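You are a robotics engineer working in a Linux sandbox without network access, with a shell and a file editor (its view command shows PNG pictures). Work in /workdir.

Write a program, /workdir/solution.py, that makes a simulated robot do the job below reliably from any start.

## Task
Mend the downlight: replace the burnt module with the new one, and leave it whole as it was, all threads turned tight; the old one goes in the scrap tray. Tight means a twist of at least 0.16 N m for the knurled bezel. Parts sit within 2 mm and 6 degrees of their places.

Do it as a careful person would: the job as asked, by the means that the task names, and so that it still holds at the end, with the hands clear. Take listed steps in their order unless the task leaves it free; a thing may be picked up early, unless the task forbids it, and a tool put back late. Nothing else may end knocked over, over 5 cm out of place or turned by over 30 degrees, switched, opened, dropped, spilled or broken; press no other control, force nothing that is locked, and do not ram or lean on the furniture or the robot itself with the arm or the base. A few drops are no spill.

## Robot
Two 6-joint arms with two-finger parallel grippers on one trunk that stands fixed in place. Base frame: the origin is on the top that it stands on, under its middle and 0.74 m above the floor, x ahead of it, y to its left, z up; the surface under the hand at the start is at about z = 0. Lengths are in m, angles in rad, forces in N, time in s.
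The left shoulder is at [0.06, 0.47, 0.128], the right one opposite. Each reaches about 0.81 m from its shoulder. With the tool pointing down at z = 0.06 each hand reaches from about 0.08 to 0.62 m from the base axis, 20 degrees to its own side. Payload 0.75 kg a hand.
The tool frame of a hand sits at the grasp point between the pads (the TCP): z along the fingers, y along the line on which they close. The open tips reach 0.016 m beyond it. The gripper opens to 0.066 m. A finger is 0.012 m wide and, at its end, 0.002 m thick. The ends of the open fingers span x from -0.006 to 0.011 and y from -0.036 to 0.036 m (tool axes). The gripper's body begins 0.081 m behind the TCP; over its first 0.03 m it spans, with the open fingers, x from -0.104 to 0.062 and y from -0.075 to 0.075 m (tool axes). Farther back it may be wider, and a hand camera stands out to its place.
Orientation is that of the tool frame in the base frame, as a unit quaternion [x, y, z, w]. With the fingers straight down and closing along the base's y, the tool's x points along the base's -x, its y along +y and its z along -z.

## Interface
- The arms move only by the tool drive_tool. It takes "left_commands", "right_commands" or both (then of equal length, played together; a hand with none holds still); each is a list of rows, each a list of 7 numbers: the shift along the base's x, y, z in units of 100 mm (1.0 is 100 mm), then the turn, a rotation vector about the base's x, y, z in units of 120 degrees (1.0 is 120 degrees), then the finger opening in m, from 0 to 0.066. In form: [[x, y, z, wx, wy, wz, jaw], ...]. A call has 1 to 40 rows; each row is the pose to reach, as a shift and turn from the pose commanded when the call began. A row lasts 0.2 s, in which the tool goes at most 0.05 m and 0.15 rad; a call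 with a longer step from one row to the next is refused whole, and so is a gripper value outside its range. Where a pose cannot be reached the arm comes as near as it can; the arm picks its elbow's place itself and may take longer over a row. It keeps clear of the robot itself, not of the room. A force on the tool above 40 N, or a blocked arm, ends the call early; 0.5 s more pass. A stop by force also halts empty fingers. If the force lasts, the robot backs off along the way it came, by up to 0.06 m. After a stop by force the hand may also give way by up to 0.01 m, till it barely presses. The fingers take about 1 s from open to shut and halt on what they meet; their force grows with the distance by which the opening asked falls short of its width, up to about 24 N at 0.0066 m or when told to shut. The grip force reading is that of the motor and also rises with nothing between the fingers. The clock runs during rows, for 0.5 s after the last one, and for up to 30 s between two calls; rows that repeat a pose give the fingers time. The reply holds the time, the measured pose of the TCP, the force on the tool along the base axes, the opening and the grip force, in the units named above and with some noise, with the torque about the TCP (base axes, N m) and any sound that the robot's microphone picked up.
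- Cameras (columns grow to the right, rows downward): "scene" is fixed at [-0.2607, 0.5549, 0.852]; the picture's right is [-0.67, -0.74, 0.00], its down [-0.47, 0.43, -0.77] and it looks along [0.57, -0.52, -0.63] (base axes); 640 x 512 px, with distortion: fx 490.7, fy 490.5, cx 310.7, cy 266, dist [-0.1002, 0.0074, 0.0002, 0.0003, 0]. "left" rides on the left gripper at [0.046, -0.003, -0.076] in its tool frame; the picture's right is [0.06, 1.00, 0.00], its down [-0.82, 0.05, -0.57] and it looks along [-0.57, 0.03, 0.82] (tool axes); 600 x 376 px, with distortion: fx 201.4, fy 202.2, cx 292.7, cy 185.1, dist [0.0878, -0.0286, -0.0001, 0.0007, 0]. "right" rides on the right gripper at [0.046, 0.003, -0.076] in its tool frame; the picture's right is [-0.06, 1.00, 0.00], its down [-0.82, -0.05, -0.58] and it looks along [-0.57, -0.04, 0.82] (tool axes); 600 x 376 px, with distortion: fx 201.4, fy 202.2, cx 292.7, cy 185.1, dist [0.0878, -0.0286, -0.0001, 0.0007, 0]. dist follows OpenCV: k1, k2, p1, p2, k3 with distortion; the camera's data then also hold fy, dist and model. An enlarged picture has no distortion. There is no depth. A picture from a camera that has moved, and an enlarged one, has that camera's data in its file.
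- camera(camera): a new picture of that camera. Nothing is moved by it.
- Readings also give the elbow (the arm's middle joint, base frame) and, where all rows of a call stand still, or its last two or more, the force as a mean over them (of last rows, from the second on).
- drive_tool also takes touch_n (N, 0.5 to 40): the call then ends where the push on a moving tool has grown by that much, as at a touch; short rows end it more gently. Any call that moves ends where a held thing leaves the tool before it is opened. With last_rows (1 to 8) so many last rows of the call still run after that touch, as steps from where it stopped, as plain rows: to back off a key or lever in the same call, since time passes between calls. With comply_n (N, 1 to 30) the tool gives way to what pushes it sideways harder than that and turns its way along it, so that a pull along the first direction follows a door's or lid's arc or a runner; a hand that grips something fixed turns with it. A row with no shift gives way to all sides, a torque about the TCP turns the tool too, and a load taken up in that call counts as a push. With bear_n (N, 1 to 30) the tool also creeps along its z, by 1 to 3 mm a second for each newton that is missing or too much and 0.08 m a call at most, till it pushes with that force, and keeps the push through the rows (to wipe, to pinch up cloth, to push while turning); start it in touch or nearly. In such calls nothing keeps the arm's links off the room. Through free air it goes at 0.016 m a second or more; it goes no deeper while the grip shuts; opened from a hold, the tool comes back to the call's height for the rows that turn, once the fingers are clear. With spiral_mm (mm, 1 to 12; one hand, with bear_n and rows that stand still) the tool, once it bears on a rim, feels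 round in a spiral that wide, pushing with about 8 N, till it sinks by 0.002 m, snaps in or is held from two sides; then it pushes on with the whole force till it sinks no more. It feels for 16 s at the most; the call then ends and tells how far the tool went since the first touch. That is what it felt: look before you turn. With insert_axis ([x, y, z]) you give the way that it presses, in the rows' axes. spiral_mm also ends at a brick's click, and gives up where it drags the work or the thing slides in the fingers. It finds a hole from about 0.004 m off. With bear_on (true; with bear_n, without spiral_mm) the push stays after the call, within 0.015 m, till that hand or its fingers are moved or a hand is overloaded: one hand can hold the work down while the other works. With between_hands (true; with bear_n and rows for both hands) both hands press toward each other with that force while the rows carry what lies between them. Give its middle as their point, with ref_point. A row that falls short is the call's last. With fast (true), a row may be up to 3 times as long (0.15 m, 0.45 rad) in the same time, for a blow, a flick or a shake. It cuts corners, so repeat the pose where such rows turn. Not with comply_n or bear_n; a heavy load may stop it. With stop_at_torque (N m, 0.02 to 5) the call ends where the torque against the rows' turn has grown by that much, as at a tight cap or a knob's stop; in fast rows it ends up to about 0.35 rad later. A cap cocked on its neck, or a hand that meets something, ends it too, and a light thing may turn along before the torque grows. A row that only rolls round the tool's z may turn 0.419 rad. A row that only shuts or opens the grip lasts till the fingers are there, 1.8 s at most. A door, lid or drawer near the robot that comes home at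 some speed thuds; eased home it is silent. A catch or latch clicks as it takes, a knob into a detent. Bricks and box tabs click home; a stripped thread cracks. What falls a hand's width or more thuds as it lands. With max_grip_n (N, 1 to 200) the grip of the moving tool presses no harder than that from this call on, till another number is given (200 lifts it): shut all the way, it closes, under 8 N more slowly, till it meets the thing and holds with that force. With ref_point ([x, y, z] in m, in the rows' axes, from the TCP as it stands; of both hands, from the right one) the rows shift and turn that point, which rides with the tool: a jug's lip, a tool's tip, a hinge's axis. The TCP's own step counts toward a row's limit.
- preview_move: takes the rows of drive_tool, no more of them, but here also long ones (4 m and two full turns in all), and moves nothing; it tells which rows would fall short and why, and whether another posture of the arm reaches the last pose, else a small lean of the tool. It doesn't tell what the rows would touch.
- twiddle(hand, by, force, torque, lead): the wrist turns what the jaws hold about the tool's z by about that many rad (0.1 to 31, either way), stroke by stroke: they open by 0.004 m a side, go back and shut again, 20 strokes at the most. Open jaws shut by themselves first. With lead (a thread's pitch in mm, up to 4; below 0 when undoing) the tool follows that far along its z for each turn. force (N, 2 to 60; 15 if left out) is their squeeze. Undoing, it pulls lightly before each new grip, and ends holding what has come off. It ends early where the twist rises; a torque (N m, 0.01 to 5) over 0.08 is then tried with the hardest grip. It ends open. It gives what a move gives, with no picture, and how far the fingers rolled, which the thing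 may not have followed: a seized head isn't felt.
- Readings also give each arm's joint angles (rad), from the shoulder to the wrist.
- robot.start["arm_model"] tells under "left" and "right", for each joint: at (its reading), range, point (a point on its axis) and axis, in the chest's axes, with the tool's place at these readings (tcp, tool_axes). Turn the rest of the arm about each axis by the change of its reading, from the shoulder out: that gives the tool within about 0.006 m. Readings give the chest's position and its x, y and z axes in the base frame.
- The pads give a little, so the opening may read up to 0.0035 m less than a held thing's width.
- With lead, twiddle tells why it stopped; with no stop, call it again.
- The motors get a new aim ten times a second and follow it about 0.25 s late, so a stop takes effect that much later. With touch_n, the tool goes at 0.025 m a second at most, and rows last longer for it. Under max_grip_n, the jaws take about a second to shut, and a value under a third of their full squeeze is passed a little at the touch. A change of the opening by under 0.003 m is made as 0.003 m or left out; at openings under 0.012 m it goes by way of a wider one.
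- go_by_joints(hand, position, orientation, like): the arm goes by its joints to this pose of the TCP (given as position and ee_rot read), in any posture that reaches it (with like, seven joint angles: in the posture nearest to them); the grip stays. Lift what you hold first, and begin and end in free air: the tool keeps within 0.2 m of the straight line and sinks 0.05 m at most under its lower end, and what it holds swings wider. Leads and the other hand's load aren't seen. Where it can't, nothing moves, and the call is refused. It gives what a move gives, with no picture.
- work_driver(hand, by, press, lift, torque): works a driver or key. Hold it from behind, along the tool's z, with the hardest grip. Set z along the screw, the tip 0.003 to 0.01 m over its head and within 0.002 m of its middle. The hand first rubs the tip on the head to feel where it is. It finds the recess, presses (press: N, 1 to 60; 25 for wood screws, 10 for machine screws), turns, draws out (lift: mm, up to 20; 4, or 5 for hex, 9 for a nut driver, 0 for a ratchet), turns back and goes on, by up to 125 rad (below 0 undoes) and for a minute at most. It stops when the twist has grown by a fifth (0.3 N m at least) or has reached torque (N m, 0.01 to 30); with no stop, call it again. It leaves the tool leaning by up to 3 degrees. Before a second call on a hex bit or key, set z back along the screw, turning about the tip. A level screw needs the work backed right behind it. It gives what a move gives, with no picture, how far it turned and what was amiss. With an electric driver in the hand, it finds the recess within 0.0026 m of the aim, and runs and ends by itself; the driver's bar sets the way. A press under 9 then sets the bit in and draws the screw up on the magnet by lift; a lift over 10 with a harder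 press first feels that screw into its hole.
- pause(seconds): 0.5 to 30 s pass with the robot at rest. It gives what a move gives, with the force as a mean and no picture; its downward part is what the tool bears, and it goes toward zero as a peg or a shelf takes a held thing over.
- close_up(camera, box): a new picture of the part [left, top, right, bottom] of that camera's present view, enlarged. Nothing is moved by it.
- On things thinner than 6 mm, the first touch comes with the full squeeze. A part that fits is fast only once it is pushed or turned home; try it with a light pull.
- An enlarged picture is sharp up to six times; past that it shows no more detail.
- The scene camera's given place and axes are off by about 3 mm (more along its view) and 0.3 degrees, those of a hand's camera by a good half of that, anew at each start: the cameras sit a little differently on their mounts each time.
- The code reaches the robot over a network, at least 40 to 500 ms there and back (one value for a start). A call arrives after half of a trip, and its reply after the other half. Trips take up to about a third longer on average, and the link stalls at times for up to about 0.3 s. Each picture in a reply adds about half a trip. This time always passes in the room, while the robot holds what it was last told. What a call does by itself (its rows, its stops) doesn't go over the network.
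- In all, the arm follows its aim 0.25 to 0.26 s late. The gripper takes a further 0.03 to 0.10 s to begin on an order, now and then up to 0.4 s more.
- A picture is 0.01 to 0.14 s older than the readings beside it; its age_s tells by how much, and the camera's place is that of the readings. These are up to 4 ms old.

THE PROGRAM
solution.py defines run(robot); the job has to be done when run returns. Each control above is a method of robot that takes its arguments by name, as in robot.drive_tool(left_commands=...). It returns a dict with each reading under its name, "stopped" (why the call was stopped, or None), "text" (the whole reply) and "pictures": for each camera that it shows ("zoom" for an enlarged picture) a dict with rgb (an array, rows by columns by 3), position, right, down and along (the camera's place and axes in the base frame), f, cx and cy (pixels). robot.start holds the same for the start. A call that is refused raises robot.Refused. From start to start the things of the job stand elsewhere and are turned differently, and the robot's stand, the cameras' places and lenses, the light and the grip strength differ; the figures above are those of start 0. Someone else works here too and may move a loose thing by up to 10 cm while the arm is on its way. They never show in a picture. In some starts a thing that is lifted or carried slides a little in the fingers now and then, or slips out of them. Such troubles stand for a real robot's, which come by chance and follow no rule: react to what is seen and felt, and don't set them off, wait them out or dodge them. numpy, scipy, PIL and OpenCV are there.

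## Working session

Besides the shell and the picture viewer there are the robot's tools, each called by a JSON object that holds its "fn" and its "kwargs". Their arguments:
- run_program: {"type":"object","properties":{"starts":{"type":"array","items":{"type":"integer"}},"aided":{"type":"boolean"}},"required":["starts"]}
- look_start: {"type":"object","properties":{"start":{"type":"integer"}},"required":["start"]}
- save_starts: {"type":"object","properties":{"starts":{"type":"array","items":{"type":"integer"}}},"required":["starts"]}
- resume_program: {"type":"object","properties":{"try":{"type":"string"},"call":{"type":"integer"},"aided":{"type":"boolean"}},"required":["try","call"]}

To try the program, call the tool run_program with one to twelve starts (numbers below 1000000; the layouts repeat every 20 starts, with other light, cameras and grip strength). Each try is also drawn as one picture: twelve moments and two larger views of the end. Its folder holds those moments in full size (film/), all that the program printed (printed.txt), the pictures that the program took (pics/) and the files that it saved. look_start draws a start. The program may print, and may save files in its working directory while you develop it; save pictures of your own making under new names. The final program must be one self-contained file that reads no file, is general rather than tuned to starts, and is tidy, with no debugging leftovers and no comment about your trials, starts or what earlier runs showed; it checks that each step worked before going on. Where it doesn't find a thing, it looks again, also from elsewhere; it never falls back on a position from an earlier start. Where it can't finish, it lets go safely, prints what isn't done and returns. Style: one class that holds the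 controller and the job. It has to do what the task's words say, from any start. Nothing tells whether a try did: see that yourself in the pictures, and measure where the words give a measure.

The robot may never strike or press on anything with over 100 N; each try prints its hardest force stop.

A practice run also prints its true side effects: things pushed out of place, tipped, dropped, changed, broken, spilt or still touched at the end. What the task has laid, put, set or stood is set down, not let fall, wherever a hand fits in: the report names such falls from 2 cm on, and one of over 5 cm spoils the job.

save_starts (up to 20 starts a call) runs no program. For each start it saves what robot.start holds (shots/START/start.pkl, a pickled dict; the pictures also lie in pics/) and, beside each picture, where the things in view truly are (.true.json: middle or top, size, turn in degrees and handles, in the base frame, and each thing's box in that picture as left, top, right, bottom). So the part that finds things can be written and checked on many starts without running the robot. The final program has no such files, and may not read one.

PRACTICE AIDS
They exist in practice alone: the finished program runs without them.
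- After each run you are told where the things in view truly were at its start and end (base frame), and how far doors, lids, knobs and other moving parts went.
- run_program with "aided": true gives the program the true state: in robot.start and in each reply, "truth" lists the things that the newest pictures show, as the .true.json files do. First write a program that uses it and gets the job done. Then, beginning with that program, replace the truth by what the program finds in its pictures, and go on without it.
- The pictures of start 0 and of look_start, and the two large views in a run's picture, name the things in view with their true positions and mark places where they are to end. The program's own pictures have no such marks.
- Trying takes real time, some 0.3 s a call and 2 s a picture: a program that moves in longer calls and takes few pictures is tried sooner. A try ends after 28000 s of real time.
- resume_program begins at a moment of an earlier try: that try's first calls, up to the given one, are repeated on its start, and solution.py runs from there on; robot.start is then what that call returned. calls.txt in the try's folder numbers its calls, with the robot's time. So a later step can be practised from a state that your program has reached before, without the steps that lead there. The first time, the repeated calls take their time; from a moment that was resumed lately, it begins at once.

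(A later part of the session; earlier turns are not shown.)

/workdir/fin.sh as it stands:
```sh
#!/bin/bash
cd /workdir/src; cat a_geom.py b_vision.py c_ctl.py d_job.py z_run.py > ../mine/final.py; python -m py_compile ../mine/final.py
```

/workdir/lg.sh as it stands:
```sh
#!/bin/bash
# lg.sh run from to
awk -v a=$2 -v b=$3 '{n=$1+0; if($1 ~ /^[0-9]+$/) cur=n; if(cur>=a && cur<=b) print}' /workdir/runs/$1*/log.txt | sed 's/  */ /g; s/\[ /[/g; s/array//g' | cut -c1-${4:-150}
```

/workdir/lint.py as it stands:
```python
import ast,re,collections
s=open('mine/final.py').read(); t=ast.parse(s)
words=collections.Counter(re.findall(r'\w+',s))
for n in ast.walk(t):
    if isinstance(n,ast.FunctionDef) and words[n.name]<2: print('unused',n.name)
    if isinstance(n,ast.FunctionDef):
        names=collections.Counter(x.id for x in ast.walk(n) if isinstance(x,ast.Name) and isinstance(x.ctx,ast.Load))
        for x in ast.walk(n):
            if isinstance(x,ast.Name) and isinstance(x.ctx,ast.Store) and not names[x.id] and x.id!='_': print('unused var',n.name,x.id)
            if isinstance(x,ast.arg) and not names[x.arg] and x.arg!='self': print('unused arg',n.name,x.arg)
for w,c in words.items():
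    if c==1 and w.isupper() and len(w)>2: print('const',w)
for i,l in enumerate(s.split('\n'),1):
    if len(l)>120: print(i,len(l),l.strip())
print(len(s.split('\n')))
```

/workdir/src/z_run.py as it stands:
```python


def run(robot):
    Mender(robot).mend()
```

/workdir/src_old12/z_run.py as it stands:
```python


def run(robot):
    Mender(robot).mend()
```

```bash
cd /workdir; ./lg.sh 065_start317 296 420 170 | grep -v -E '^ ?[0-9]+ [0-9]+ (\. |SETTLE|CREEP|REST|LET_GO|scan|correct)|None$' | head -64
```

```text
297 477 ==== step {'refl': [241, 80, 9, 0], 'lens': [241, 80, 20, 0], 'burn': [351, 338, 12, 0]}
297 477 FIND
299 477 sight scene [179.82 -81.25 0. ] ['new ', 'beze'] share 0.77 score 102 bezel at [179.79 -81.36 4.01] tilt 89.6 yaw 27.1
299 477 ==== step {'refl': [241, 80, 9, 0], 'lens': [241, 80, 20, 0], 'burn': [351, 338, 12, 0], 'beze': [180, -81, 29, 90]}
299 477 TAKE bezel
299 477 APPROACH left bezel 
300 482 travel err [0.2 0.2 -3.5] l [-115.5 -113.8 113.9] tilt [-43.1 -20.1] q6 1.74 F [-0.9, -0.4, -1.8] M [0.0, -0.06, 0.03] w 0.0657
301 489 travel err [-0.5 -0.8 37.7] l [-147.5 -117.6 112.5] tilt [-33. -16.4] q6 -1.47 F [3.5, -6.2, -0.4] M [-0.04, 0.07, -0.02] w 0.0657
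302 490 travel err [-1.3 -0.4 4.3] l [-148.2 -117.2 79.1] tilt [-33. -16.6] q6 -1.39 F [0.4, -0.9, 1.1] M [0.03, -0.01, 0.0] w 0.0657
303 490 sight left [179.79 -81.36 28.89] ['new ', 'beze'] share 0.88 score 113 bezel at [181.35 -76.79 -0.33] tilt 89.6 yaw 27.8
303 490 GRASP left bezel 
304 493 travel err [-1.4 0.3 -4.8] l [-181.4 -129.1 64.6] tilt [-33.2 -16.2] q6 -1.43 F [3.5, -5.3, 0.3] M [0.03, -0.04, -0.08] w 0.0657
311 500 grip l [-180.6 -130.1 28.5] tilt [-33.2 -16.4] q6 -1.37 F [1.0, -0.3, 3.7] M [0.22, -0.02, -0.04] w 0.0553
317 504 inspect bezel at [180.85 -78.34 13.55] tilt 89.7 yaw -24.8 d [0.49 -1.02 -0.41] 0.4
317 504 ==== step {'refl': [241, 80, 9, 0], 'lens': [241, 80, 20, 0], 'burn': [351, 338, 12, 0]}
318 504 SET_DOWN left [150. 220. 0.]
319 509 travel err [1.4 0.2 -1. ] l [-180.6 -130.3 62.5] tilt [51.5 25.1] q6 -1.42 F [0.5, -0.3, -4.3] M [-0.05, -0.02, 0.02] w 0.0553
320 518 >> ['heard: thud, thud']
320 518 travel err [2. -2.4 11.9] l [-208.4 164.4 50.7] tilt [-1.1 0.8] q6 2.44 F [1.1, -1.5, -2.5] M [0.02, -0.05, 0.08] w 0.0553
321 519 travel err [0.2 1. -1.2] l [-210.3 167.8 37.6] tilt [0.1 -0.1] q6 2.47 F [1.1, -1.2, -0.4] M [0.02, 0.05, -0.03] w 0.0553
326 524 grip l [-208.4 166.1 20.9] tilt [-33.1 -28.3] q6 2.52 F [-0.6, 1.3, 1.7] M [0.03, -0.05, -0.02] w 0.0659
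331 528 travel err [-0.5 0.1 0.3] l [-209.3 166.4 69.9] tilt [-33.6 -28.1] q6 2.35 F [0.3, -0.2, -1.0] M [0.0, -0.02, 0.02] w 0.0659
332 528 sight left [149.58 220. 25.38] ['new ', 'beze'] share 1.00 score 143 bezel at [150.03 218.36 -0.27] tilt 0.6 yaw 180.0
332 528 ==== step {'refl': [241, 80, 9, 0], 'lens': [241, 80, 20, 0], 'burn': [351, 338, 12, 0], 'beze': [150, 218, 26, 0]}
332 528 FIND
341 528 REVIEW
342 556 travel err [-1.3 2. -1.3] l [-208.4 165.5 74.4] tilt [-33.6 -28. ] q6 2.33 F [-0.1, -0.4, -2.4] M [-0.06, -0.07, 0.01] w 0.0659
343 562 travel err [-0.5 -2.6 -3.3] l [-0.5 -2.6 126.7] tilt [8. -11.6] q6 0.00 F [-2.5, 3.8, -1.1] M [-0.03, 0.01, -0.03] w 0.0659
345 567 travel err [-1.1 0. -0.1] l [-1.2 0. 129.9] tilt [13.9 -2.1] q6 -0.92 F [-2.1, 3.3, 0.2] M [-0.03, 0.04, -0.05] w 0.0659
347 575 travel err [0.5 0.1 -0.5] l [0.6 0.2 129.5] tilt [-2.3 -13.7] q6 0.91 F [-3.2, 3.8, -0.4] M [0.01, -0.03, 0.06] w 0.0659
349 581 travel err [-3.8 0.1 0.8] l [-95.2 417.4 260.8] tilt [1.1 -0.1] q6 -0.02 F [-0.5, 0.6, -1.1] M [-0.03, -0.07, -0.02] w 0.0659
352 588 travel err [-0.4 -1.1 -4.1] l [-193.2 136.7 235.9] tilt [-2.4 5.8] q6 0.00 F [-0.2, 2.3, -2.1] M [0.04, -0.03, 0.01] w 0.0659
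357 602 travel err [-2. 2. -1.2] l [-74. 226. 238.8] tilt [-4.4 3.9] q6 -0.02 F [-2.1, 2.2, -0.8] M [0.02, 0.0, 0.05] w 0.0659
359 602 sight left [472.5 265. 0. ] ['new '] share 0.61 score 43 new module at [548.41 257.52 -0.62] tilt 86.9 yaw -92.0 REJECTED
362 616 travel err [-0.4 0.4 -1. ] l [-1.8 417.6 239. ] tilt [-5.7 -0.1] q6 -0.00 F [-1.8, -1.2, -2.1] M [0.0, -0.06, 0.03] w 0.0659
364 618 travel err [0. -0.8 -1.1] l [-72. 609.7 238.9] tilt [-4.6 -3.5] q6 -0.02 F [-3.1, -1.8, -2.8] M [-0.02, -0.05, -0.06] w 0.0659
366 621 travel err [-0.5 -1.2 3.5] l [-92. 416.1 263.5] tilt [0.4 -0.1] q6 -0.03 F [1.1, -0.1, 1.3] M [-0.01, -0.06, 0.01] w 0.0659
367 624 travel err [-2.3 -0. -3.8] r [-195.3 -243.2 236.2] tilt [-2.4 -5.8] q6 -0.02 F [-0.7, -2.3, -2.5] M [0.05, -0.05, -0.02] w 0.0659
374 650 travel err [0.4 -3.1 -1.5] r [-71.7 -332.6 238.5] tilt [-4.4 -3.8] q6 -0.04 F [-2.5, -1.5, -2.3] M [0.03, -0.03, -0.03] w 0.0659
381 682 travel err [-2.9 1.2 -1.7] r [-4.6 -521.5 238.3] tilt [-6. 0.1] q6 -0.02 F [-2.3, 0.2, -2.3] M [0.04, 0.05, 0.03] w 0.0659
383 685 travel err [-0.2 -1.3 0.4] r [-72.4 -717.3 240.4] tilt [-4.7 3.5] q6 -0.04 F [-1.3, 2.7, -1.0] M [-0.02, -0.04, -0.04] w 0.0659
385 687 travel err [-2.4 -0.6 1.5] r [-93.9 -523.3 261.5] tilt [0.4 0.3] q6 -0.03 F [2.6, 0.5, 2.1] M [-0.03, -0.04, -0.02] w 0.0659
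Trouble: the new module is nowhere to be seen.
385 687 ==== recover {'refl': [241, 80, 9, 0], 'lens': [241, 80, 20, 0], 'burn': [351, 338, 12, 0], 'beze': [150, 218, 26, 0]}
388 690 REVIEW
389 694 travel err [-0.7 -0. -3.8] l [-0.7 0. 126.2] tilt [8.2 -11.3] q6 -0.01 F [-2.7, 3.3, -0.1] M [-0.04, -0.01, 0.0] w 0.0659
391 699 travel err [-1.1 0.9 0.6] l [-1. 0.9 130.6] tilt [14.1 -1.9] q6 -0.92 F [-2.4, 4.1, -0.7] M [-0.03, 0.01, -0.03] w 0.0659
393 706 travel err [0.9 0.3 0.3] l [0.9 0.3 130.3] tilt [-2.2 -14. ] q6 0.91 F [-1.9, 2.5, -0.9] M [-0.01, 0.0, 0.03] w 0.0659
394 706 ==== step {'refl': [241, 80, 9, 0], 'lens': [241, 80, 20, 0], 'burn': [351, 338, 12, 0], 'beze': [150, 218, 26, 0]}
394 706 FIND
398 706 REVIEW
399 716 travel err [-1.6 1.5 -3.6] l [-1.7 1.6 126.4] tilt [7.9 -11.3] q6 -0.00 F [2.2, -3.6, -0.2] M [0.03, 0.06, -0.02] w 0.0659
401 721 travel err [-2.3 -0.2 2.1] l [-2.3 -0.1 132.1] tilt [14.1 -2. ] q6 -0.93 F [-1.4, 3.8, -1.3] M [-0.03, -0.01, -0.07] w 0.0659
403 727 travel err [0.1 0.2 -0.1] l [0.2 0.3 129.9] tilt [-2.3 -13.8] q6 0.91 F [-4.1, 2.8, 0.1] M [-0.01, -0.05, 0.05] w 0.0659
405 734 travel err [-3.7 -0.5 0.9] l [-95.1 416.8 260.9] tilt [1.3 -0.1] q6 -0.02 F [-0.1, 0.0, -2.4] M [-0.05, -0.05, -0.06] w 0.0659
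408 740 travel err [0.5 -0.5 -4.3] l [-192.3 137.3 235.7] tilt [-2.5 6.1] q6 0.00 F [-0.4, 2.4, -2.0] M [-0.02, -0.02, 0.03] w 0.0659
413 755 travel err [-1.4 2. -2. ] l [-73.3 226. 238. ] tilt [-4.2 3.9] q6 -0.02 F [-2.6, 1.8, -1.3] M [-0.04, -0.02, -0.06] w 0.0659
415 755 sight left [472.5 265. 0. ] ['new '] share 0.67 score 43 new module at [544.95 258.73 4.69] tilt 86.8 yaw -91.9 REJECTED
417 764 travel err [-1.4 -0.2 -1. ] l [-2.9 417. 239. ] tilt [-5.8 -0.2] q6 -0.01 F [-1.8, 0.6, -1.8] M [0.01, -0.01, 0.03] w 0.0659
419 767 travel err [1.2 0.5 0.8] l [-70.8 611.1 240.8] tilt [-4.6 -3.5] q6 -0.02 F [-1.8, -2.0, -2.8] M [-0.01, -0.02, -0.04] w 0.0659
```

```bash
cd /workdir; ./fin.sh; python lint.py; cp mine/final.py solution.py; diff <(cat src_old12/{a_geom,b_vision,c_ctl,d_job,z_run}.py) solution.py; awk 'length>120' solution.py | wc -l; grep -n -E 'open\(|pickle|truth|import ' solution.py
```

```text
unused run
unused __init__
const INTER_AREA
const INTER_LINEAR
const BORDER_CONSTANT
const BORDER_REPLICATE
1669
754c754
<         self.lenient = False  # whether a whole search has been in vain since then
---
>         self.lenient = False  # whether a whole search has been in vain, until a part is in the hand the right way up
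860a861,864
>     def toppled(self):
>         """The parts that have yet to be righted, and may hide another till then; the bezel first."""
>         return [part for part in MENDED[::-1] if part in self.places and tilt_of(self.places[part]) > 0.2]
> 
1112a1117,1121
>     def pins_show(self, view):
>         """Whether both pins stand free. The bare top of the lamp is otherwise like the new module's underside."""
>         pins = [place(self.jig, ring(0.001, 0.064) + (0, y, 0)) for y in (-0.016, 0.016)]
>         return all(shows(view, "yellow brown", pin).max() > 0.5 for pin in pins)
> 
1124a1134,1135
>         if found.part is NEW and self.at_lamp(point) and tilt_of(found.pose) > 1 and self.pins_show(view):
>             return None
1186c1197
<         """Find one of the missing parts."""
---
>         """Find one of the missing parts; the bezel is looked for first, as others may lie in it."""
1187a1199
>         sought = BEZEL if BEZEL in missing else missing[0]
1189c1201
<             if self.missing() != missing or self.scan(camera, missing[0]):
---
>             if self.missing() != missing or self.scan(camera, sought):
1192c1204
<         raise RuntimeError(f"the {missing[0].name} is nowhere to be seen")
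---
>         raise RuntimeError(f"the {sought.name} is nowhere to be seen")
1370c1382
<             self.tried, self.bare, self.lenient = [], [], False
---
>             self.tried, self.bare, self.lenient = [], [], self.lenient and not self.handy(arm)
1578a1591,1592
>         elif self.missing() and self.lenient and self.toppled():
>             self.take(self.toppled()[0])
1635c1649
<         return jobs if self.tight else jobs + ["the bezel is not tightened on the mended lamp"]
---
>         return jobs + ["the bezel is not tightened on the mended lamp"]
1650c1664
<         print("Not done: " + "; ".join(self.undone()) + "." if self.undone() else "The downlight is mended.")
---
>         print("The downlight is mended." if self.tight else "Not done: " + "; ".join(self.undone()) + ".")
0
2:from collections import namedtuple
3:from contextlib import suppress
4:from functools import partial
5:from itertools import islice
6:from operator import itemgetter
7:from types import SimpleNamespace
9:import cv2
10:import numpy as np
11:from numpy.linalg import inv, norm
12:from scipy.spatial.transform import Rotation
```

{"fn": "run_program", "kwargs": {"starts": [400,401,402,403,404,405,406,407,408,409,410,411]}}

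```text
start 400: the program ran to its end; ended at 474 s after 346 calls; force stops 0; side effects: none; picture: runs/066_start400/film.png
truly, at the start (base frame, m): new module middle [0.236, -0.304, 0.008], turned 68.0 degrees; frosted lens middle [0.367, -0.15, 0.091], turned -90.0 degrees; knurled bezel middle [0.367, -0.15, 0.074], turned -90.0 degrees; scrap tray top [0.357, 0.135, 0.004], turned -87.0 degrees; leaflet middle [0.551, -0.249, 0.133], turned -87.0 degrees; screw holder middle [0.267, 0.71, 0.008], turned -90.0 degrees; scrap tray middle [0.357, 0.135, 0.018], turned -87.0 degrees
truly, at the end (base frame, m): frosted lens middle [0.366, -0.149, 0.091], turned -91.0 degrees; knurled bezel middle [0.367, -0.15, 0.075], turned 114.0 degrees; burnt module middle [0.358, 0.135, 0.012], turned -56.0 degrees; scrap tray top [0.357, 0.135, 0.004], turned -87.0 degrees; leaflet middle [0.551, -0.249, 0.133], turned -87.0 degrees; scrap tray middle [0.357, 0.135, 0.018], turned -87.0 degrees
The bezel is down and holds a twist of over 0.26 N m.
The downlight is mended.

start 401: the program ran to its end; ended at 580 s after 384 calls; force stops 0; side effects: none; picture: runs/066_start401/film.png
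truly, at the start (base frame, m): new module middle [0.266, -0.196, 0.008], turned -11.0 degrees; frosted lens middle [0.367, -0.15, 0.091], turned -90.0 degrees; knurled bezel middle [0.367, -0.15, 0.074], turned -90.0 degrees; scrap tray top [0.357, 0.135, 0.004], turned -87.0 degrees; scrap tray middle [0.357, 0.135, 0.018], turned -87.0 degrees; leaflet middle [0.559, -0.037, 0.133], turned -87.0 degrees
truly, at the end (base frame, m): round reflector middle [0.367, -0.151, 0.08], turned -91.0 degrees; frosted lens middle [0.367, -0.151, 0.091], turned -91.0 degrees; knurled bezel middle [0.367, -0.15, 0.075], turned 114.0 degrees; burnt module middle [0.36, 0.138, 0.012], turned -46.0 degrees; scrap tray top [0.357, 0.135, 0.004], turned -87.0 degrees; screw holder middle [0.267, 0.71, 0.008], turned -90.0 degrees; scrap tray middle [0.357, 0.135, 0.018], turned -87.0 degrees
The bezel is down and holds a twist of over 0.26 N m.
The downlight is mended.

start 402: the program ran to its end; ended at 470 s after 364 calls; force stops 0; side effects: none; picture: runs/066_start402/film.png
truly, at the start (base frame, m): new module middle [0.09, -0.259, 0.008], turned 104.0 degrees; frosted lens middle [0.267, -0.1, 0.091], turned -90.0 degrees; knurled bezel middle [0.267, -0.1, 0.074], turned -90.0 degrees; scrap tray top [0.257, 0.185, 0.004], turned -87.0 degrees; leaflet middle [0.481, -0.191, 0.133], turned -99.0 degrees; scrap tray middle [0.257, 0.185, 0.018], turned -87.0 degrees
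truly, at the end (base frame, m): frosted lens middle [0.266, -0.1, 0.091], turned -90.0 degrees; knurled bezel middle [0.267, -0.1, 0.075], turned 111.0 degrees; burnt module middle [0.256, 0.185, 0.012], turned -60.0 degrees; scrap tray top [0.257, 0.185, 0.004], turned -87.0 degrees; scrap tray middle [0.257, 0.185, 0.018], turned -87.0 degrees; leaflet middle [0.481, -0.191, 0.133], turned -99.0 degrees; screw holder middle [0.167, 0.76, 0.008], turned -90.0 degrees
The bezel is down and holds a twist of over 0.24 N m.
The downlight is mended.

start 403: the program ran to its end; ended at 578 s after 471 calls; force stops 0; side effects: none; picture: runs/066_start403/film.png
truly, at the start (base frame, m): new module middle [0.25, -0.169, 0.008], turned 38.0 degrees; frosted lens middle [0.317, -0.05, 0.091], turned -90.0 degrees; knurled bezel middle [0.317, -0.05, 0.074], turned -90.0 degrees; scrap tray top [0.307, 0.235, 0.004], turned -87.0 degrees; leaflet middle [0.507, -0.187, 0.133], turned -92.0 degrees; scrap tray middle [0.307, 0.235, 0.018], turned -87.0 degrees
truly, at the end (base frame, m): round reflector middle [0.316, -0.05, 0.08], turned -83.0 degrees; frosted lens middle [0.316, -0.05, 0.09], turned -84.0 degrees; knurled bezel middle [0.317, -0.05, 0.075], turned 119.0 degrees; burnt module middle [0.311, 0.232, 0.012], turned -33.0 degrees; scrap tray top [0.307, 0.235, 0.004], turned -87.0 degrees; scrap tray middle [0.307, 0.235, 0.018], turned -87.0 degrees; leaflet middle [0.507, -0.187, 0.133], turned -92.0 degrees
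The bezel is down and holds a twist of over 0.24 N m.
The downlight is mended.

start 404: the program ran to its end; ended at 520 s after 381 calls; force stops 0; side effects: none; picture: runs/066_start404/film.png
truly, at the start (base frame, m): new module middle [0.181, -0.297, 0.008], turned -129.0 degrees; frosted lens middle [0.317, -0.05, 0.091], turned -90.0 degrees; knurled bezel middle [0.317, -0.05, 0.074], turned -90.0 degrees; scrap tray top [0.307, 0.235, 0.004], turned -87.0 degrees; leaflet middle [0.499, -0.163, 0.133], turned -81.0 degrees; scrap tray middle [0.307, 0.235, 0.018], turned -87.0 degrees
truly, at the end (base frame, m): frosted lens middle [0.317, -0.051, 0.091], turned -90.0 degrees; knurled bezel middle [0.317, -0.05, 0.075], turned 118.0 degrees; burnt module middle [0.307, 0.235, 0.012], turned -43.0 degrees; scrap tray top [0.307, 0.235, 0.004], turned -87.0 degrees; scrap tray middle [0.307, 0.235, 0.018], turned -87.0 degrees; leaflet middle [0.499, -0.163, 0.133], turned -81.0 degrees
The bezel is down and holds a twist of over 0.27 N m.
The downlight is mended.

start 405: the program ran to its end; ended at 455 s after 363 calls; force stops 0; side effects: none; picture: runs/066_start405/film.png
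truly, at the start (base frame, m): new module middle [0.289, -0.261, 0.008], turned -173.0 degrees; frosted lens middle [0.317, -0.1, 0.091], turned -90.0 degrees; knurled bezel middle [0.317, -0.1, 0.074], turned -90.0 degrees; scrap tray top [0.307, 0.185, 0.004], turned -87.0 degrees; scrap tray middle [0.307, 0.185, 0.018], turned -87.0 degrees; leaflet middle [0.565, -0.047, 0.133], turned -89.0 degrees
truly, at the end (base frame, m): round reflector middle [0.317, -0.099, 0.08], turned -89.0 degrees; frosted lens middle [0.317, -0.099, 0.091], turned -89.0 degrees; knurled bezel middle [0.317, -0.1, 0.075], turned 117.0 degrees; burnt module middle [0.306, 0.182, 0.012], turned -36.0 degrees; scrap tray top [0.306, 0.185, 0.004], turned -87.0 degrees; screw holder middle [0.217, 0.76, 0.008], turned -90.0 degrees; scrap tray middle [0.306, 0.185, 0.018], turned -87.0 degrees
The bezel is down and holds a twist of over 0.24 N m.
The downlight is mended.

start 406: the program ran to its end; ended at 632 s after 457 calls; force stops 0; side effects: none; picture: runs/066_start406/film.png
truly, at the start (base frame, m): new module middle [0.221, -0.226, 0.008], turned -113.0 degrees; frosted lens middle [0.267, -0.05, 0.091], turned -90.0 degrees; knurled bezel middle [0.267, -0.05, 0.074], turned -90.0 degrees; scrap tray top [0.257, 0.235, 0.004], turned -87.0 degrees; leaflet middle [0.472, -0.168, 0.133], turned -86.0 degrees; scrap tray middle [0.257, 0.235, 0.018], turned -87.0 degrees
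truly, at the end (base frame, m): frosted lens middle [0.266, -0.051, 0.09], turned -93.0 degrees; knurled bezel middle [0.267, -0.05, 0.075], turned 144.0 degrees; burnt module middle [0.254, 0.234, 0.012], turned -54.0 degrees; scrap tray top [0.257, 0.235, 0.004], turned -87.0 degrees; scrap tray middle [0.257, 0.235, 0.018], turned -87.0 degrees; leaflet middle [0.472, -0.168, 0.133], turned -86.0 degrees; screw holder middle [0.167, 0.81, 0.008], turned -90.0 degrees
Trouble: the bezel is not in the hand as it should be.
The bezel is down and holds a twist of over 0.24 N m.
The downlight is mended.

start 407: the program ran to its end; ended at 496 s after 393 calls; force stops 0; side effects: none; picture: runs/066_start407/film.png
truly, at the start (base frame, m): new module middle [0.389, -0.279, 0.008], turned -111.0 degrees; frosted lens middle [0.367, -0.15, 0.091], turned -90.0 degrees; knurled bezel middle [0.367, -0.15, 0.074], turned -90.0 degrees; scrap tray top [0.357, 0.135, 0.004], turned -87.0 degrees; leaflet middle [0.575, -0.173, 0.133], turned -85.0 degrees; screw holder middle [0.267, 0.71, 0.008], turned -90.0 degrees
truly, at the end (base frame, m): frosted lens middle [0.366, -0.15, 0.091], turned -90.0 degrees; knurled bezel middle [0.367, -0.15, 0.074], turned 113.0 degrees; burnt module middle [0.359, 0.136, 0.012], turned -34.0 degrees; scrap tray top [0.357, 0.135, 0.004], turned -87.0 degrees; scrap tray middle [0.357, 0.135, 0.018], turned -87.0 degrees
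Trouble: stopped in row 7 (left hand): the held thing left the tool; the commanded pose is now the measured one.
The bezel is down and holds a twist of over 0.26 N m.
The downlight is mended.

start 408: the program ran to its end; ended at 453 s after 380 calls; force stops 0; side effects: none; picture: runs/066_start408/film.png
truly, at the start (base frame, m): new module middle [0.429, -0.338, 0.008], turned 5.0 degrees; frosted lens middle [0.367, -0.1, 0.091], turned -90.0 degrees; knurled bezel middle [0.367, -0.1, 0.074], turned -90.0 degrees; scrap tray top [0.357, 0.185, 0.004], turned -87.0 degrees; scrap tray middle [0.357, 0.185, 0.018], turned -87.0 degrees; leaflet middle [0.576, -0.007, 0.133], turned -81.0 degrees
truly, at the end (base frame, m): frosted lens middle [0.366, -0.101, 0.091], turned -88.0 degrees; knurled bezel middle [0.367, -0.1, 0.075], turned 84.0 degrees; burnt module middle [0.357, 0.185, 0.012], turned -51.0 degrees; scrap tray top [0.357, 0.185, 0.004], turned -87.0 degrees; scrap tray middle [0.357, 0.185, 0.018], turned -87.0 degrees
The bezel is down and holds a twist of over 0.24 N m.
The downlight is mended.

start 409: the program ran to its end; ended at 478 s after 390 calls; force stops 0; side effects: none; picture: runs/066_start409/film.png
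truly, at the start (base frame, m): new module middle [0.338, -0.245, 0.008], turned -26.0 degrees; frosted lens middle [0.367, -0.05, 0.091], turned -90.0 degrees; knurled bezel middle [0.367, -0.05, 0.074], turned -90.0 degrees; scrap tray top [0.357, 0.235, 0.004], turned -87.0 degrees; scrap tray middle [0.357, 0.235, 0.018], turned -87.0 degrees; leaflet middle [0.582, -0.035, 0.133], turned -80.0 degrees
truly, at the end (base frame, m): frosted lens middle [0.367, -0.049, 0.091], turned -89.0 degrees; knurled bezel middle [0.367, -0.05, 0.075], turned 71.0 degrees; burnt module middle [0.356, 0.236, 0.012], turned -48.0 degrees; scrap tray top [0.357, 0.235, 0.004], turned -87.0 degrees; scrap tray middle [0.357, 0.235, 0.018], turned -87.0 degrees
The bezel is down and holds a twist of over 0.24 N m.
The downlight is mended.

start 410: the program ran to its end; ended at 459 s after 344 calls; force stops 0; side effects: none; picture: runs/066_start410/film.png
truly, at the start (base frame, m): new module middle [0.252, -0.057, 0.008], turned 109.0 degrees; frosted lens middle [0.317, 0.05, 0.091], turned -90.0 degrees; knurled bezel middle [0.317, 0.05, 0.074], turned -90.0 degrees; scrap tray top [0.307, 0.335, 0.004], turned -87.0 degrees; leaflet middle [0.491, -0.053, 0.133], turned -92.0 degrees; scrap tray middle [0.307, 0.335, 0.018], turned -87.0 degrees
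truly, at the end (base frame, m): frosted lens middle [0.317, 0.049, 0.091], turned -91.0 degrees; knurled bezel middle [0.317, 0.05, 0.075], turned 116.0 degrees; burnt module middle [0.306, 0.336, 0.012], turned -60.0 degrees; scrap tray top [0.307, 0.335, 0.004], turned -87.0 degrees; scrap tray middle [0.307, 0.335, 0.018], turned -87.0 degrees
The bezel is down and holds a twist of over 0.24 N m.
The downlight is mended.

start 411: the program ran to its end; ended at 453 s after 356 calls; force stops 0; side effects: none; picture: runs/066_start411/film.png
truly, at the start (base frame, m): new module middle [0.138, -0.063, 0.008], turned 101.0 degrees; frosted lens middle [0.317, 0.0, 0.091], turned -90.0 degrees; knurled bezel middle [0.317, 0.0, 0.074], turned -90.0 degrees; scrap tray top [0.307, 0.285, 0.004], turned -87.0 degrees; leaflet middle [0.517, -0.141, 0.133], turned -84.0 degrees; scrap tray middle [0.307, 0.285, 0.018], turned -87.0 degrees
truly, at the end (base frame, m): frosted lens middle [0.318, 0.0, 0.091], turned -89.0 degrees; knurled bezel middle [0.317, 0.0, 0.075], turned 109.0 degrees; burnt module middle [0.309, 0.288, 0.012], turned -65.0 degrees; scrap tray top [0.307, 0.285, 0.004], turned -87.0 degrees; scrap tray middle [0.307, 0.285, 0.018], turned -87.0 degrees
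The bezel is down and holds a twist of over 0.27 N m.
The downlight is mended.
```

View /workdir/runs/066_start407/film.png

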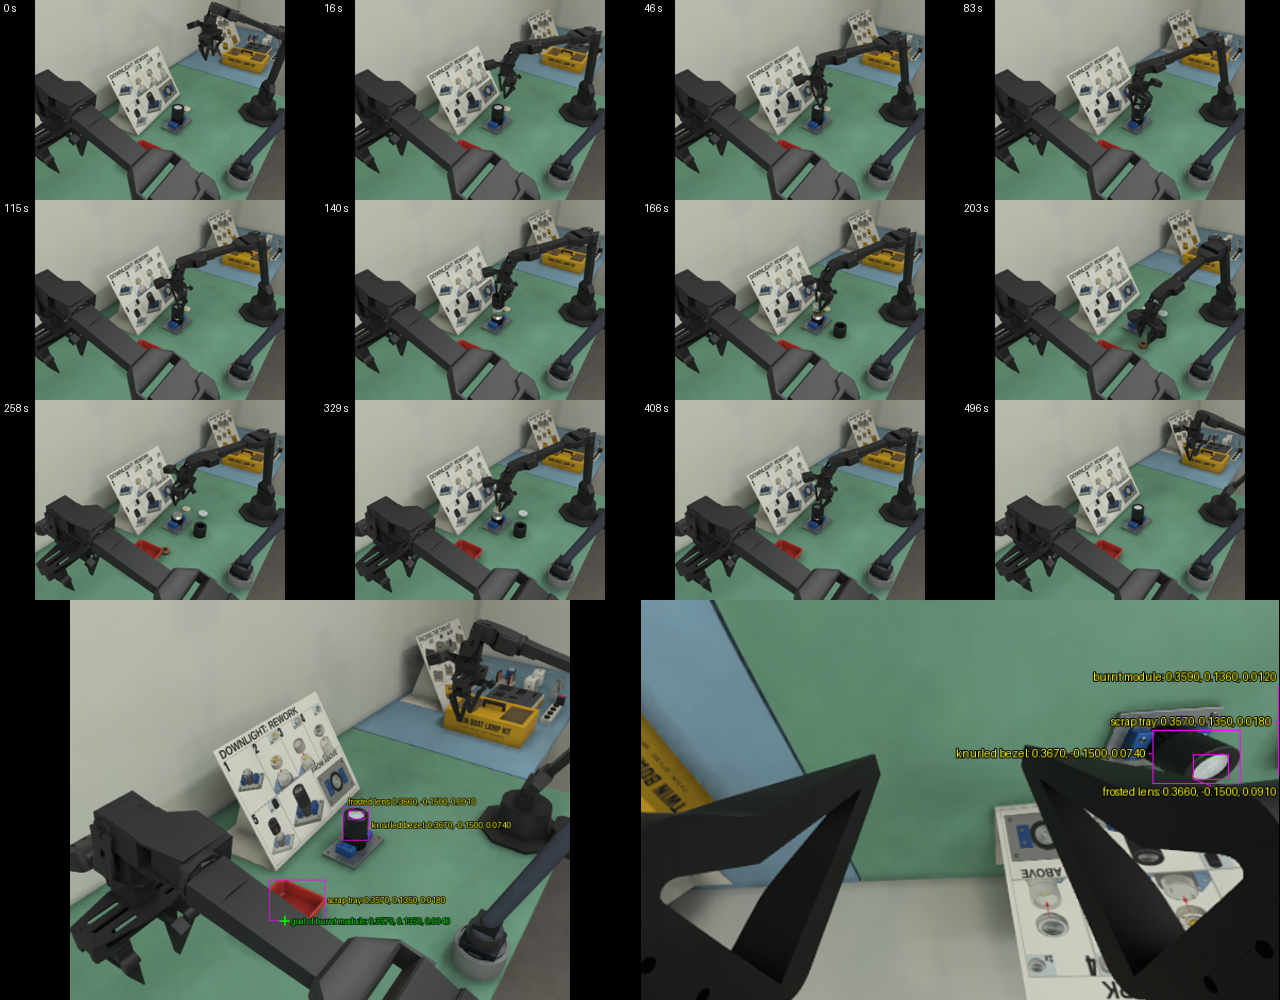

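{"fn": "run_program", "kwargs": {"starts": [412,413,414,415,416,417,418,419,420,421,422,423]}}

```text
start 412: the program ran to its end; ended at 496 s after 363 calls; force stops 0; side effects: none; picture: runs/067_start412/film.png
truly, at the start (base frame, m): new module middle [0.142, -0.062, 0.008], turned -130.0 degrees; frosted lens middle [0.367, 0.0, 0.091], turned -90.0 degrees; knurled bezel middle [0.367, 0.0, 0.074], turned -90.0 degrees; scrap tray top [0.357, 0.285, 0.004], turned -87.0 degrees; scrap tray middle [0.357, 0.285, 0.018], turned -87.0 degrees; leaflet middle [0.618, 0.061, 0.133], turned -93.0 degrees
truly, at the end (base frame, m): frosted lens middle [0.368, -0.001, 0.091], turned -90.0 degrees; knurled bezel middle [0.367, 0.0, 0.075], turned 48.0 degrees; burnt module middle [0.359, 0.285, 0.012], turned -64.0 degrees; scrap tray top [0.357, 0.285, 0.004], turned -87.0 degrees; scrap tray middle [0.357, 0.285, 0.018], turned -87.0 degrees
The bezel is down and holds a twist of over 0.24 N m.
The downlight is mended.

start 413: the program ran to its end; ended at 505 s after 431 calls; force stops 0; side effects: none; picture: runs/067_start413/film.png
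truly, at the start (base frame, m): new module middle [0.404, -0.097, 0.008], turned -46.0 degrees; frosted lens middle [0.367, 0.0, 0.091], turned -90.0 degrees; knurled bezel middle [0.367, 0.0, 0.074], turned -90.0 degrees; scrap tray top [0.357, 0.285, 0.004], turned -87.0 degrees; scrap tray middle [0.357, 0.285, 0.018], turned -87.0 degrees; leaflet middle [0.594, 0.043, 0.133], turned -99.0 degrees
truly, at the end (base frame, m): frosted lens middle [0.367, -0.001, 0.09], turned -100.0 degrees; knurled bezel middle [0.367, 0.0, 0.075], turned 113.0 degrees; burnt module middle [0.354, 0.286, 0.012], turned -65.0 degrees; scrap tray top [0.357, 0.285, 0.004], turned -87.0 degrees; scrap tray middle [0.357, 0.285, 0.018], turned -87.0 degrees
The bezel is down and holds a twist of over 0.26 N m.
The downlight is mended.

start 414: the program ran to its end; ended at 638 s after 397 calls; force stops 0; side effects: none; picture: runs/067_start414/film.png
truly, at the start (base frame, m): new module middle [0.271, 0.043, 0.008], turned 126.0 degrees; frosted lens middle [0.367, 0.0, 0.091], turned -90.0 degrees; knurled bezel middle [0.367, 0.0, 0.074], turned -90.0 degrees; scrap tray top [0.357, 0.285, 0.004], turned -87.0 degrees; scrap tray middle [0.357, 0.285, 0.018], turned -87.0 degrees; leaflet middle [0.602, -0.004, 0.133], turned -97.0 degrees
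truly, at the end (base frame, m): frosted lens middle [0.368, -0.001, 0.091], turned -90.0 degrees; knurled bezel middle [0.367, 0.0, 0.075], turned 118.0 degrees; burnt module middle [0.36, 0.283, 0.012], turned -64.0 degrees; scrap tray top [0.357, 0.285, 0.004], turned -87.0 degrees; scrap tray middle [0.357, 0.285, 0.018], turned -87.0 degrees
Trouble: stopped in row 4 (left hand): the held thing left the tool; the commanded pose is now the measured one.
The bezel is down and holds a twist of over 0.26 N m.
The downlight is mended.

start 415: the program ran to its end; ended at 448 s after 377 calls; force stops 0; side effects: none; picture: runs/067_start415/film.png
truly, at the start (base frame, m): new module middle [0.2, -0.187, 0.008], turned 24.0 degrees; frosted lens middle [0.317, 0.0, 0.091], turned -90.0 degrees; knurled bezel middle [0.317, 0.0, 0.074], turned -90.0 degrees; scrap tray top [0.307, 0.285, 0.004], turned -87.0 degrees; scrap tray middle [0.307, 0.285, 0.018], turned -87.0 degrees; leaflet middle [0.56, -0.106, 0.133], turned -85.0 degrees
truly, at the end (base frame, m): frosted lens middle [0.318, 0.0, 0.09], turned -94.0 degrees; knurled bezel middle [0.317, 0.0, 0.075], turned 115.0 degrees; burnt module middle [0.307, 0.286, 0.012], turned -66.0 degrees; scrap tray top [0.307, 0.285, 0.004], turned -87.0 degrees; scrap tray middle [0.307, 0.285, 0.018], turned -87.0 degrees
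The bezel is down and holds a twist of over 0.28 N m.
The downlight is mended.

start 416: the program ran to its end; ended at 631 s after 388 calls; force stops 0; side effects: none; picture: runs/067_start416/film.png
truly, at the start (base frame, m): new module middle [0.449, 0.077, 0.008], turned -47.0 degrees; frosted lens middle [0.367, 0.0, 0.091], turned -90.0 degrees; knurled bezel middle [0.367, 0.0, 0.074], turned -90.0 degrees; scrap tray top [0.357, 0.285, 0.004], turned -87.0 degrees; scrap tray middle [0.357, 0.285, 0.018], turned -87.0 degrees; leaflet middle [0.608, -0.118, 0.133], turned -88.0 degrees
truly, at the end (base frame, m): frosted lens middle [0.367, -0.001, 0.09], turned -91.0 degrees; knurled bezel middle [0.367, 0.0, 0.075], turned 120.0 degrees; burnt module middle [0.358, 0.283, 0.012], turned -65.0 degrees; scrap tray middle [0.357, 0.285, 0.018], turned -87.0 degrees
The bezel is down and holds a twist of over 0.27 N m.
The downlight is mended.

start 417: the program ran to its end; ended at 506 s after 362 calls; force stops 0; side effects: none; picture: runs/067_start417/film.png
truly, at the start (base frame, m): new module middle [0.359, -0.132, 0.008], turned 4.0 degrees; frosted lens middle [0.367, 0.05, 0.091], turned -90.0 degrees; knurled bezel middle [0.367, 0.05, 0.074], turned -90.0 degrees; scrap tray top [0.357, 0.335, 0.004], turned -87.0 degrees; leaflet middle [0.561, 0.05, 0.133], turned -93.0 degrees; scrap tray middle [0.357, 0.335, 0.018], turned -87.0 degrees
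truly, at the end (base frame, m): frosted lens middle [0.368, 0.05, 0.091], turned -90.0 degrees; knurled bezel middle [0.367, 0.05, 0.075], turned 116.0 degrees; burnt module middle [0.356, 0.337, 0.012], turned -61.0 degrees; scrap tray top [0.357, 0.335, 0.004], turned -87.0 degrees; scrap tray middle [0.357, 0.335, 0.018], turned -87.0 degrees
The bezel is down and holds a twist of over 0.25 N m.
The downlight is mended.

start 418: the program ran to its end; ended at 492 s after 403 calls; force stops 0; side effects: none; picture: runs/067_start418/film.png
truly, at the start (base frame, m): new module middle [0.369, -0.221, 0.008], turned 58.0 degrees; frosted lens middle [0.367, -0.05, 0.091], turned -90.0 degrees; knurled bezel middle [0.367, -0.05, 0.074], turned -90.0 degrees; scrap tray top [0.357, 0.235, 0.004], turned -87.0 degrees; scrap tray middle [0.357, 0.235, 0.018], turned -87.0 degrees; leaflet middle [0.539, -0.083, 0.133], turned -86.0 degrees
truly, at the end (base frame, m): frosted lens middle [0.367, -0.049, 0.09], turned -90.0 degrees; knurled bezel middle [0.367, -0.05, 0.075], turned 112.0 degrees; burnt module middle [0.356, 0.233, 0.012], turned -49.0 degrees; scrap tray top [0.357, 0.235, 0.004], turned -87.0 degrees; scrap tray middle [0.357, 0.235, 0.018], turned -87.0 degrees
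Trouble: stopped in row 3 (right hand): the held thing left the tool; the commanded pose is now the measured one.
The bezel is down and holds a twist of over 0.24 N m.
The downlight is mended.

start 419: the program ran to its end; ended at 588 s after 379 calls; force stops 0; side effects: none; picture: runs/067_start419/film.png
truly, at the start (base frame, m): new module middle [0.154, -0.211, 0.008], turned 3.0 degrees; frosted lens middle [0.367, -0.05, 0.091], turned -90.0 degrees; knurled bezel middle [0.367, -0.05, 0.074], turned -90.0 degrees; scrap tray top [0.357, 0.235, 0.004], turned -87.0 degrees; scrap tray middle [0.357, 0.235, 0.018], turned -87.0 degrees; leaflet middle [0.583, -0.107, 0.133], turned -86.0 degrees
truly, at the end (base frame, m): frosted lens middle [0.366, -0.05, 0.091], turned -89.0 degrees; knurled bezel middle [0.367, -0.05, 0.075], turned 114.0 degrees; burnt module middle [0.36, 0.232, 0.012], turned -47.0 degrees; scrap tray top [0.357, 0.235, 0.004], turned -87.0 degrees; scrap tray middle [0.357, 0.235, 0.018], turned -87.0 degrees
The bezel is down and holds a twist of over 0.24 N m.
The downlight is mended.

start 420: the program ran to its end; ended at 533 s after 371 calls; force stops 0; side effects: none; picture: runs/067_start420/film.png
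truly, at the start (base frame, m): new module middle [0.236, -0.304, 0.008], turned 68.0 degrees; frosted lens middle [0.367, -0.15, 0.091], turned -90.0 degrees; knurled bezel middle [0.367, -0.15, 0.074], turned -90.0 degrees; scrap tray top [0.357, 0.135, 0.004], turned -87.0 degrees; leaflet middle [0.551, -0.249, 0.133], turned -87.0 degrees; screw holder middle [0.267, 0.71, 0.008], turned -90.0 degrees; scrap tray middle [0.357, 0.135, 0.018], turned -87.0 degrees
truly, at the end (base frame, m): frosted lens middle [0.367, -0.15, 0.09], turned -90.0 degrees; knurled bezel middle [0.367, -0.15, 0.075], turned 116.0 degrees; burnt module middle [0.355, 0.137, 0.012], turned -56.0 degrees; scrap tray top [0.357, 0.135, 0.004], turned -87.0 degrees; leaflet middle [0.551, -0.249, 0.133], turned -87.0 degrees; scrap tray middle [0.357, 0.135, 0.018], turned -87.0 degrees
The bezel is down and holds a twist of over 0.24 N m.
The downlight is mended.

start 421: the program ran to its end; ended at 493 s after 382 calls; force stops 0; side effects: none; picture: runs/067_start421/film.png
truly, at the start (base frame, m): new module middle [0.266, -0.196, 0.008], turned -11.0 degrees; frosted lens middle [0.367, -0.15, 0.091], turned -90.0 degrees; knurled bezel middle [0.367, -0.15, 0.074], turned -90.0 degrees; scrap tray top [0.357, 0.135, 0.004], turned -87.0 degrees; scrap tray middle [0.357, 0.135, 0.018], turned -87.0 degrees; leaflet middle [0.559, -0.037, 0.133], turned -87.0 degrees
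truly, at the end (base frame, m): round reflector middle [0.366, -0.15, 0.08], turned -92.0 degrees; frosted lens middle [0.366, -0.15, 0.091], turned -92.0 degrees; knurled bezel middle [0.367, -0.15, 0.074], turned 109.0 degrees; burnt module middle [0.36, 0.138, 0.012], turned -38.0 degrees; scrap tray top [0.357, 0.135, 0.004], turned -87.0 degrees; screw holder middle [0.267, 0.71, 0.008], turned -90.0 degrees; scrap tray middle [0.357, 0.135, 0.018], turned -87.0 degrees
The bezel is down and holds a twist of over 0.24 N m.
The downlight is mended.

start 422: the program ran to its end; ended at 614 s after 371 calls; force stops 0; side effects: none; picture: runs/067_start422/film.png
truly, at the start (base frame, m): new module middle [0.09, -0.259, 0.008], turned 104.0 degrees; frosted lens middle [0.267, -0.1, 0.091], turned -90.0 degrees; knurled bezel middle [0.267, -0.1, 0.074], turned -90.0 degrees; scrap tray top [0.257, 0.185, 0.004], turned -87.0 degrees; leaflet middle [0.481, -0.191, 0.133], turned -99.0 degrees; scrap tray middle [0.257, 0.185, 0.018], turned -87.0 degrees
truly, at the end (base frame, m): frosted lens middle [0.267, -0.099, 0.091], turned -87.0 degrees; knurled bezel middle [0.267, -0.1, 0.075], turned 115.0 degrees; burnt module middle [0.255, 0.185, 0.012], turned -57.0 degrees; scrap tray top [0.257, 0.185, 0.004], turned -87.0 degrees; scrap tray middle [0.257, 0.185, 0.018], turned -87.0 degrees; leaflet middle [0.481, -0.191, 0.133], turned -99.0 degrees; screw holder middle [0.167, 0.76, 0.008], turned -90.0 degrees
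The bezel is down and holds a twist of over 0.25 N m.
The downlight is mended.

start 423: the program ran to its end; ended at 482 s after 383 calls; force stops 0; side effects: none; picture: runs/067_start423/film.png
truly, at the start (base frame, m): new module middle [0.25, -0.169, 0.008], turned 38.0 degrees; frosted lens middle [0.317, -0.05, 0.091], turned -90.0 degrees; knurled bezel middle [0.317, -0.05, 0.074], turned -90.0 degrees; scrap tray top [0.307, 0.235, 0.004], turned -87.0 degrees; leaflet middle [0.507, -0.187, 0.133], turned -92.0 degrees; scrap tray middle [0.307, 0.235, 0.018], turned -87.0 degrees
truly, at the end (base frame, m): round reflector middle [0.317, -0.049, 0.08], turned -86.0 degrees; frosted lens middle [0.317, -0.049, 0.091], turned -91.0 degrees; knurled bezel middle [0.317, -0.05, 0.075], turned 118.0 degrees; burnt module middle [0.307, 0.232, 0.012], turned -35.0 degrees; scrap tray top [0.307, 0.235, 0.004], turned -87.0 degrees; scrap tray middle [0.307, 0.235, 0.018], turned -87.0 degrees; leaflet middle [0.507, -0.187, 0.133], turned -92.0 degrees; screw holder middle [0.217, 0.81, 0.008], turned -90.0 degrees
The bezel is down and holds a twist of over 0.24 N m.
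The downlight is mended.
```

```bash
cd /workdir; cmp solution.py mine/final.py && cmp solution.py runs/067_start423/solution.py && echo same; python -m py_compile solution.py && tail -4 solution.py; cat runs/06[67]_start*/printed.txt | sed 's/in row [0-9]*//' | sort | uniq -c
```

```text
same


def run(robot):
    Mender(robot).mend()
     13 The bezel is down and holds a twist of over 0.24 N m.
      2 The bezel is down and holds a twist of over 0.25 N m.
      5 The bezel is down and holds a twist of over 0.26 N m.
      3 The bezel is down and holds a twist of over 0.27 N m.
      1 The bezel is down and holds a twist of over 0.28 N m.
     24 The downlight is mended.
      2 Trouble: stopped  (left hand): the held thing left the tool; the commanded pose is now the measured one.
      1 Trouble: stopped  (right hand): the held thing left the tool; the commanded pose is now the measured one.
      1 Trouble: the bezel is not in the hand as it should be.
```

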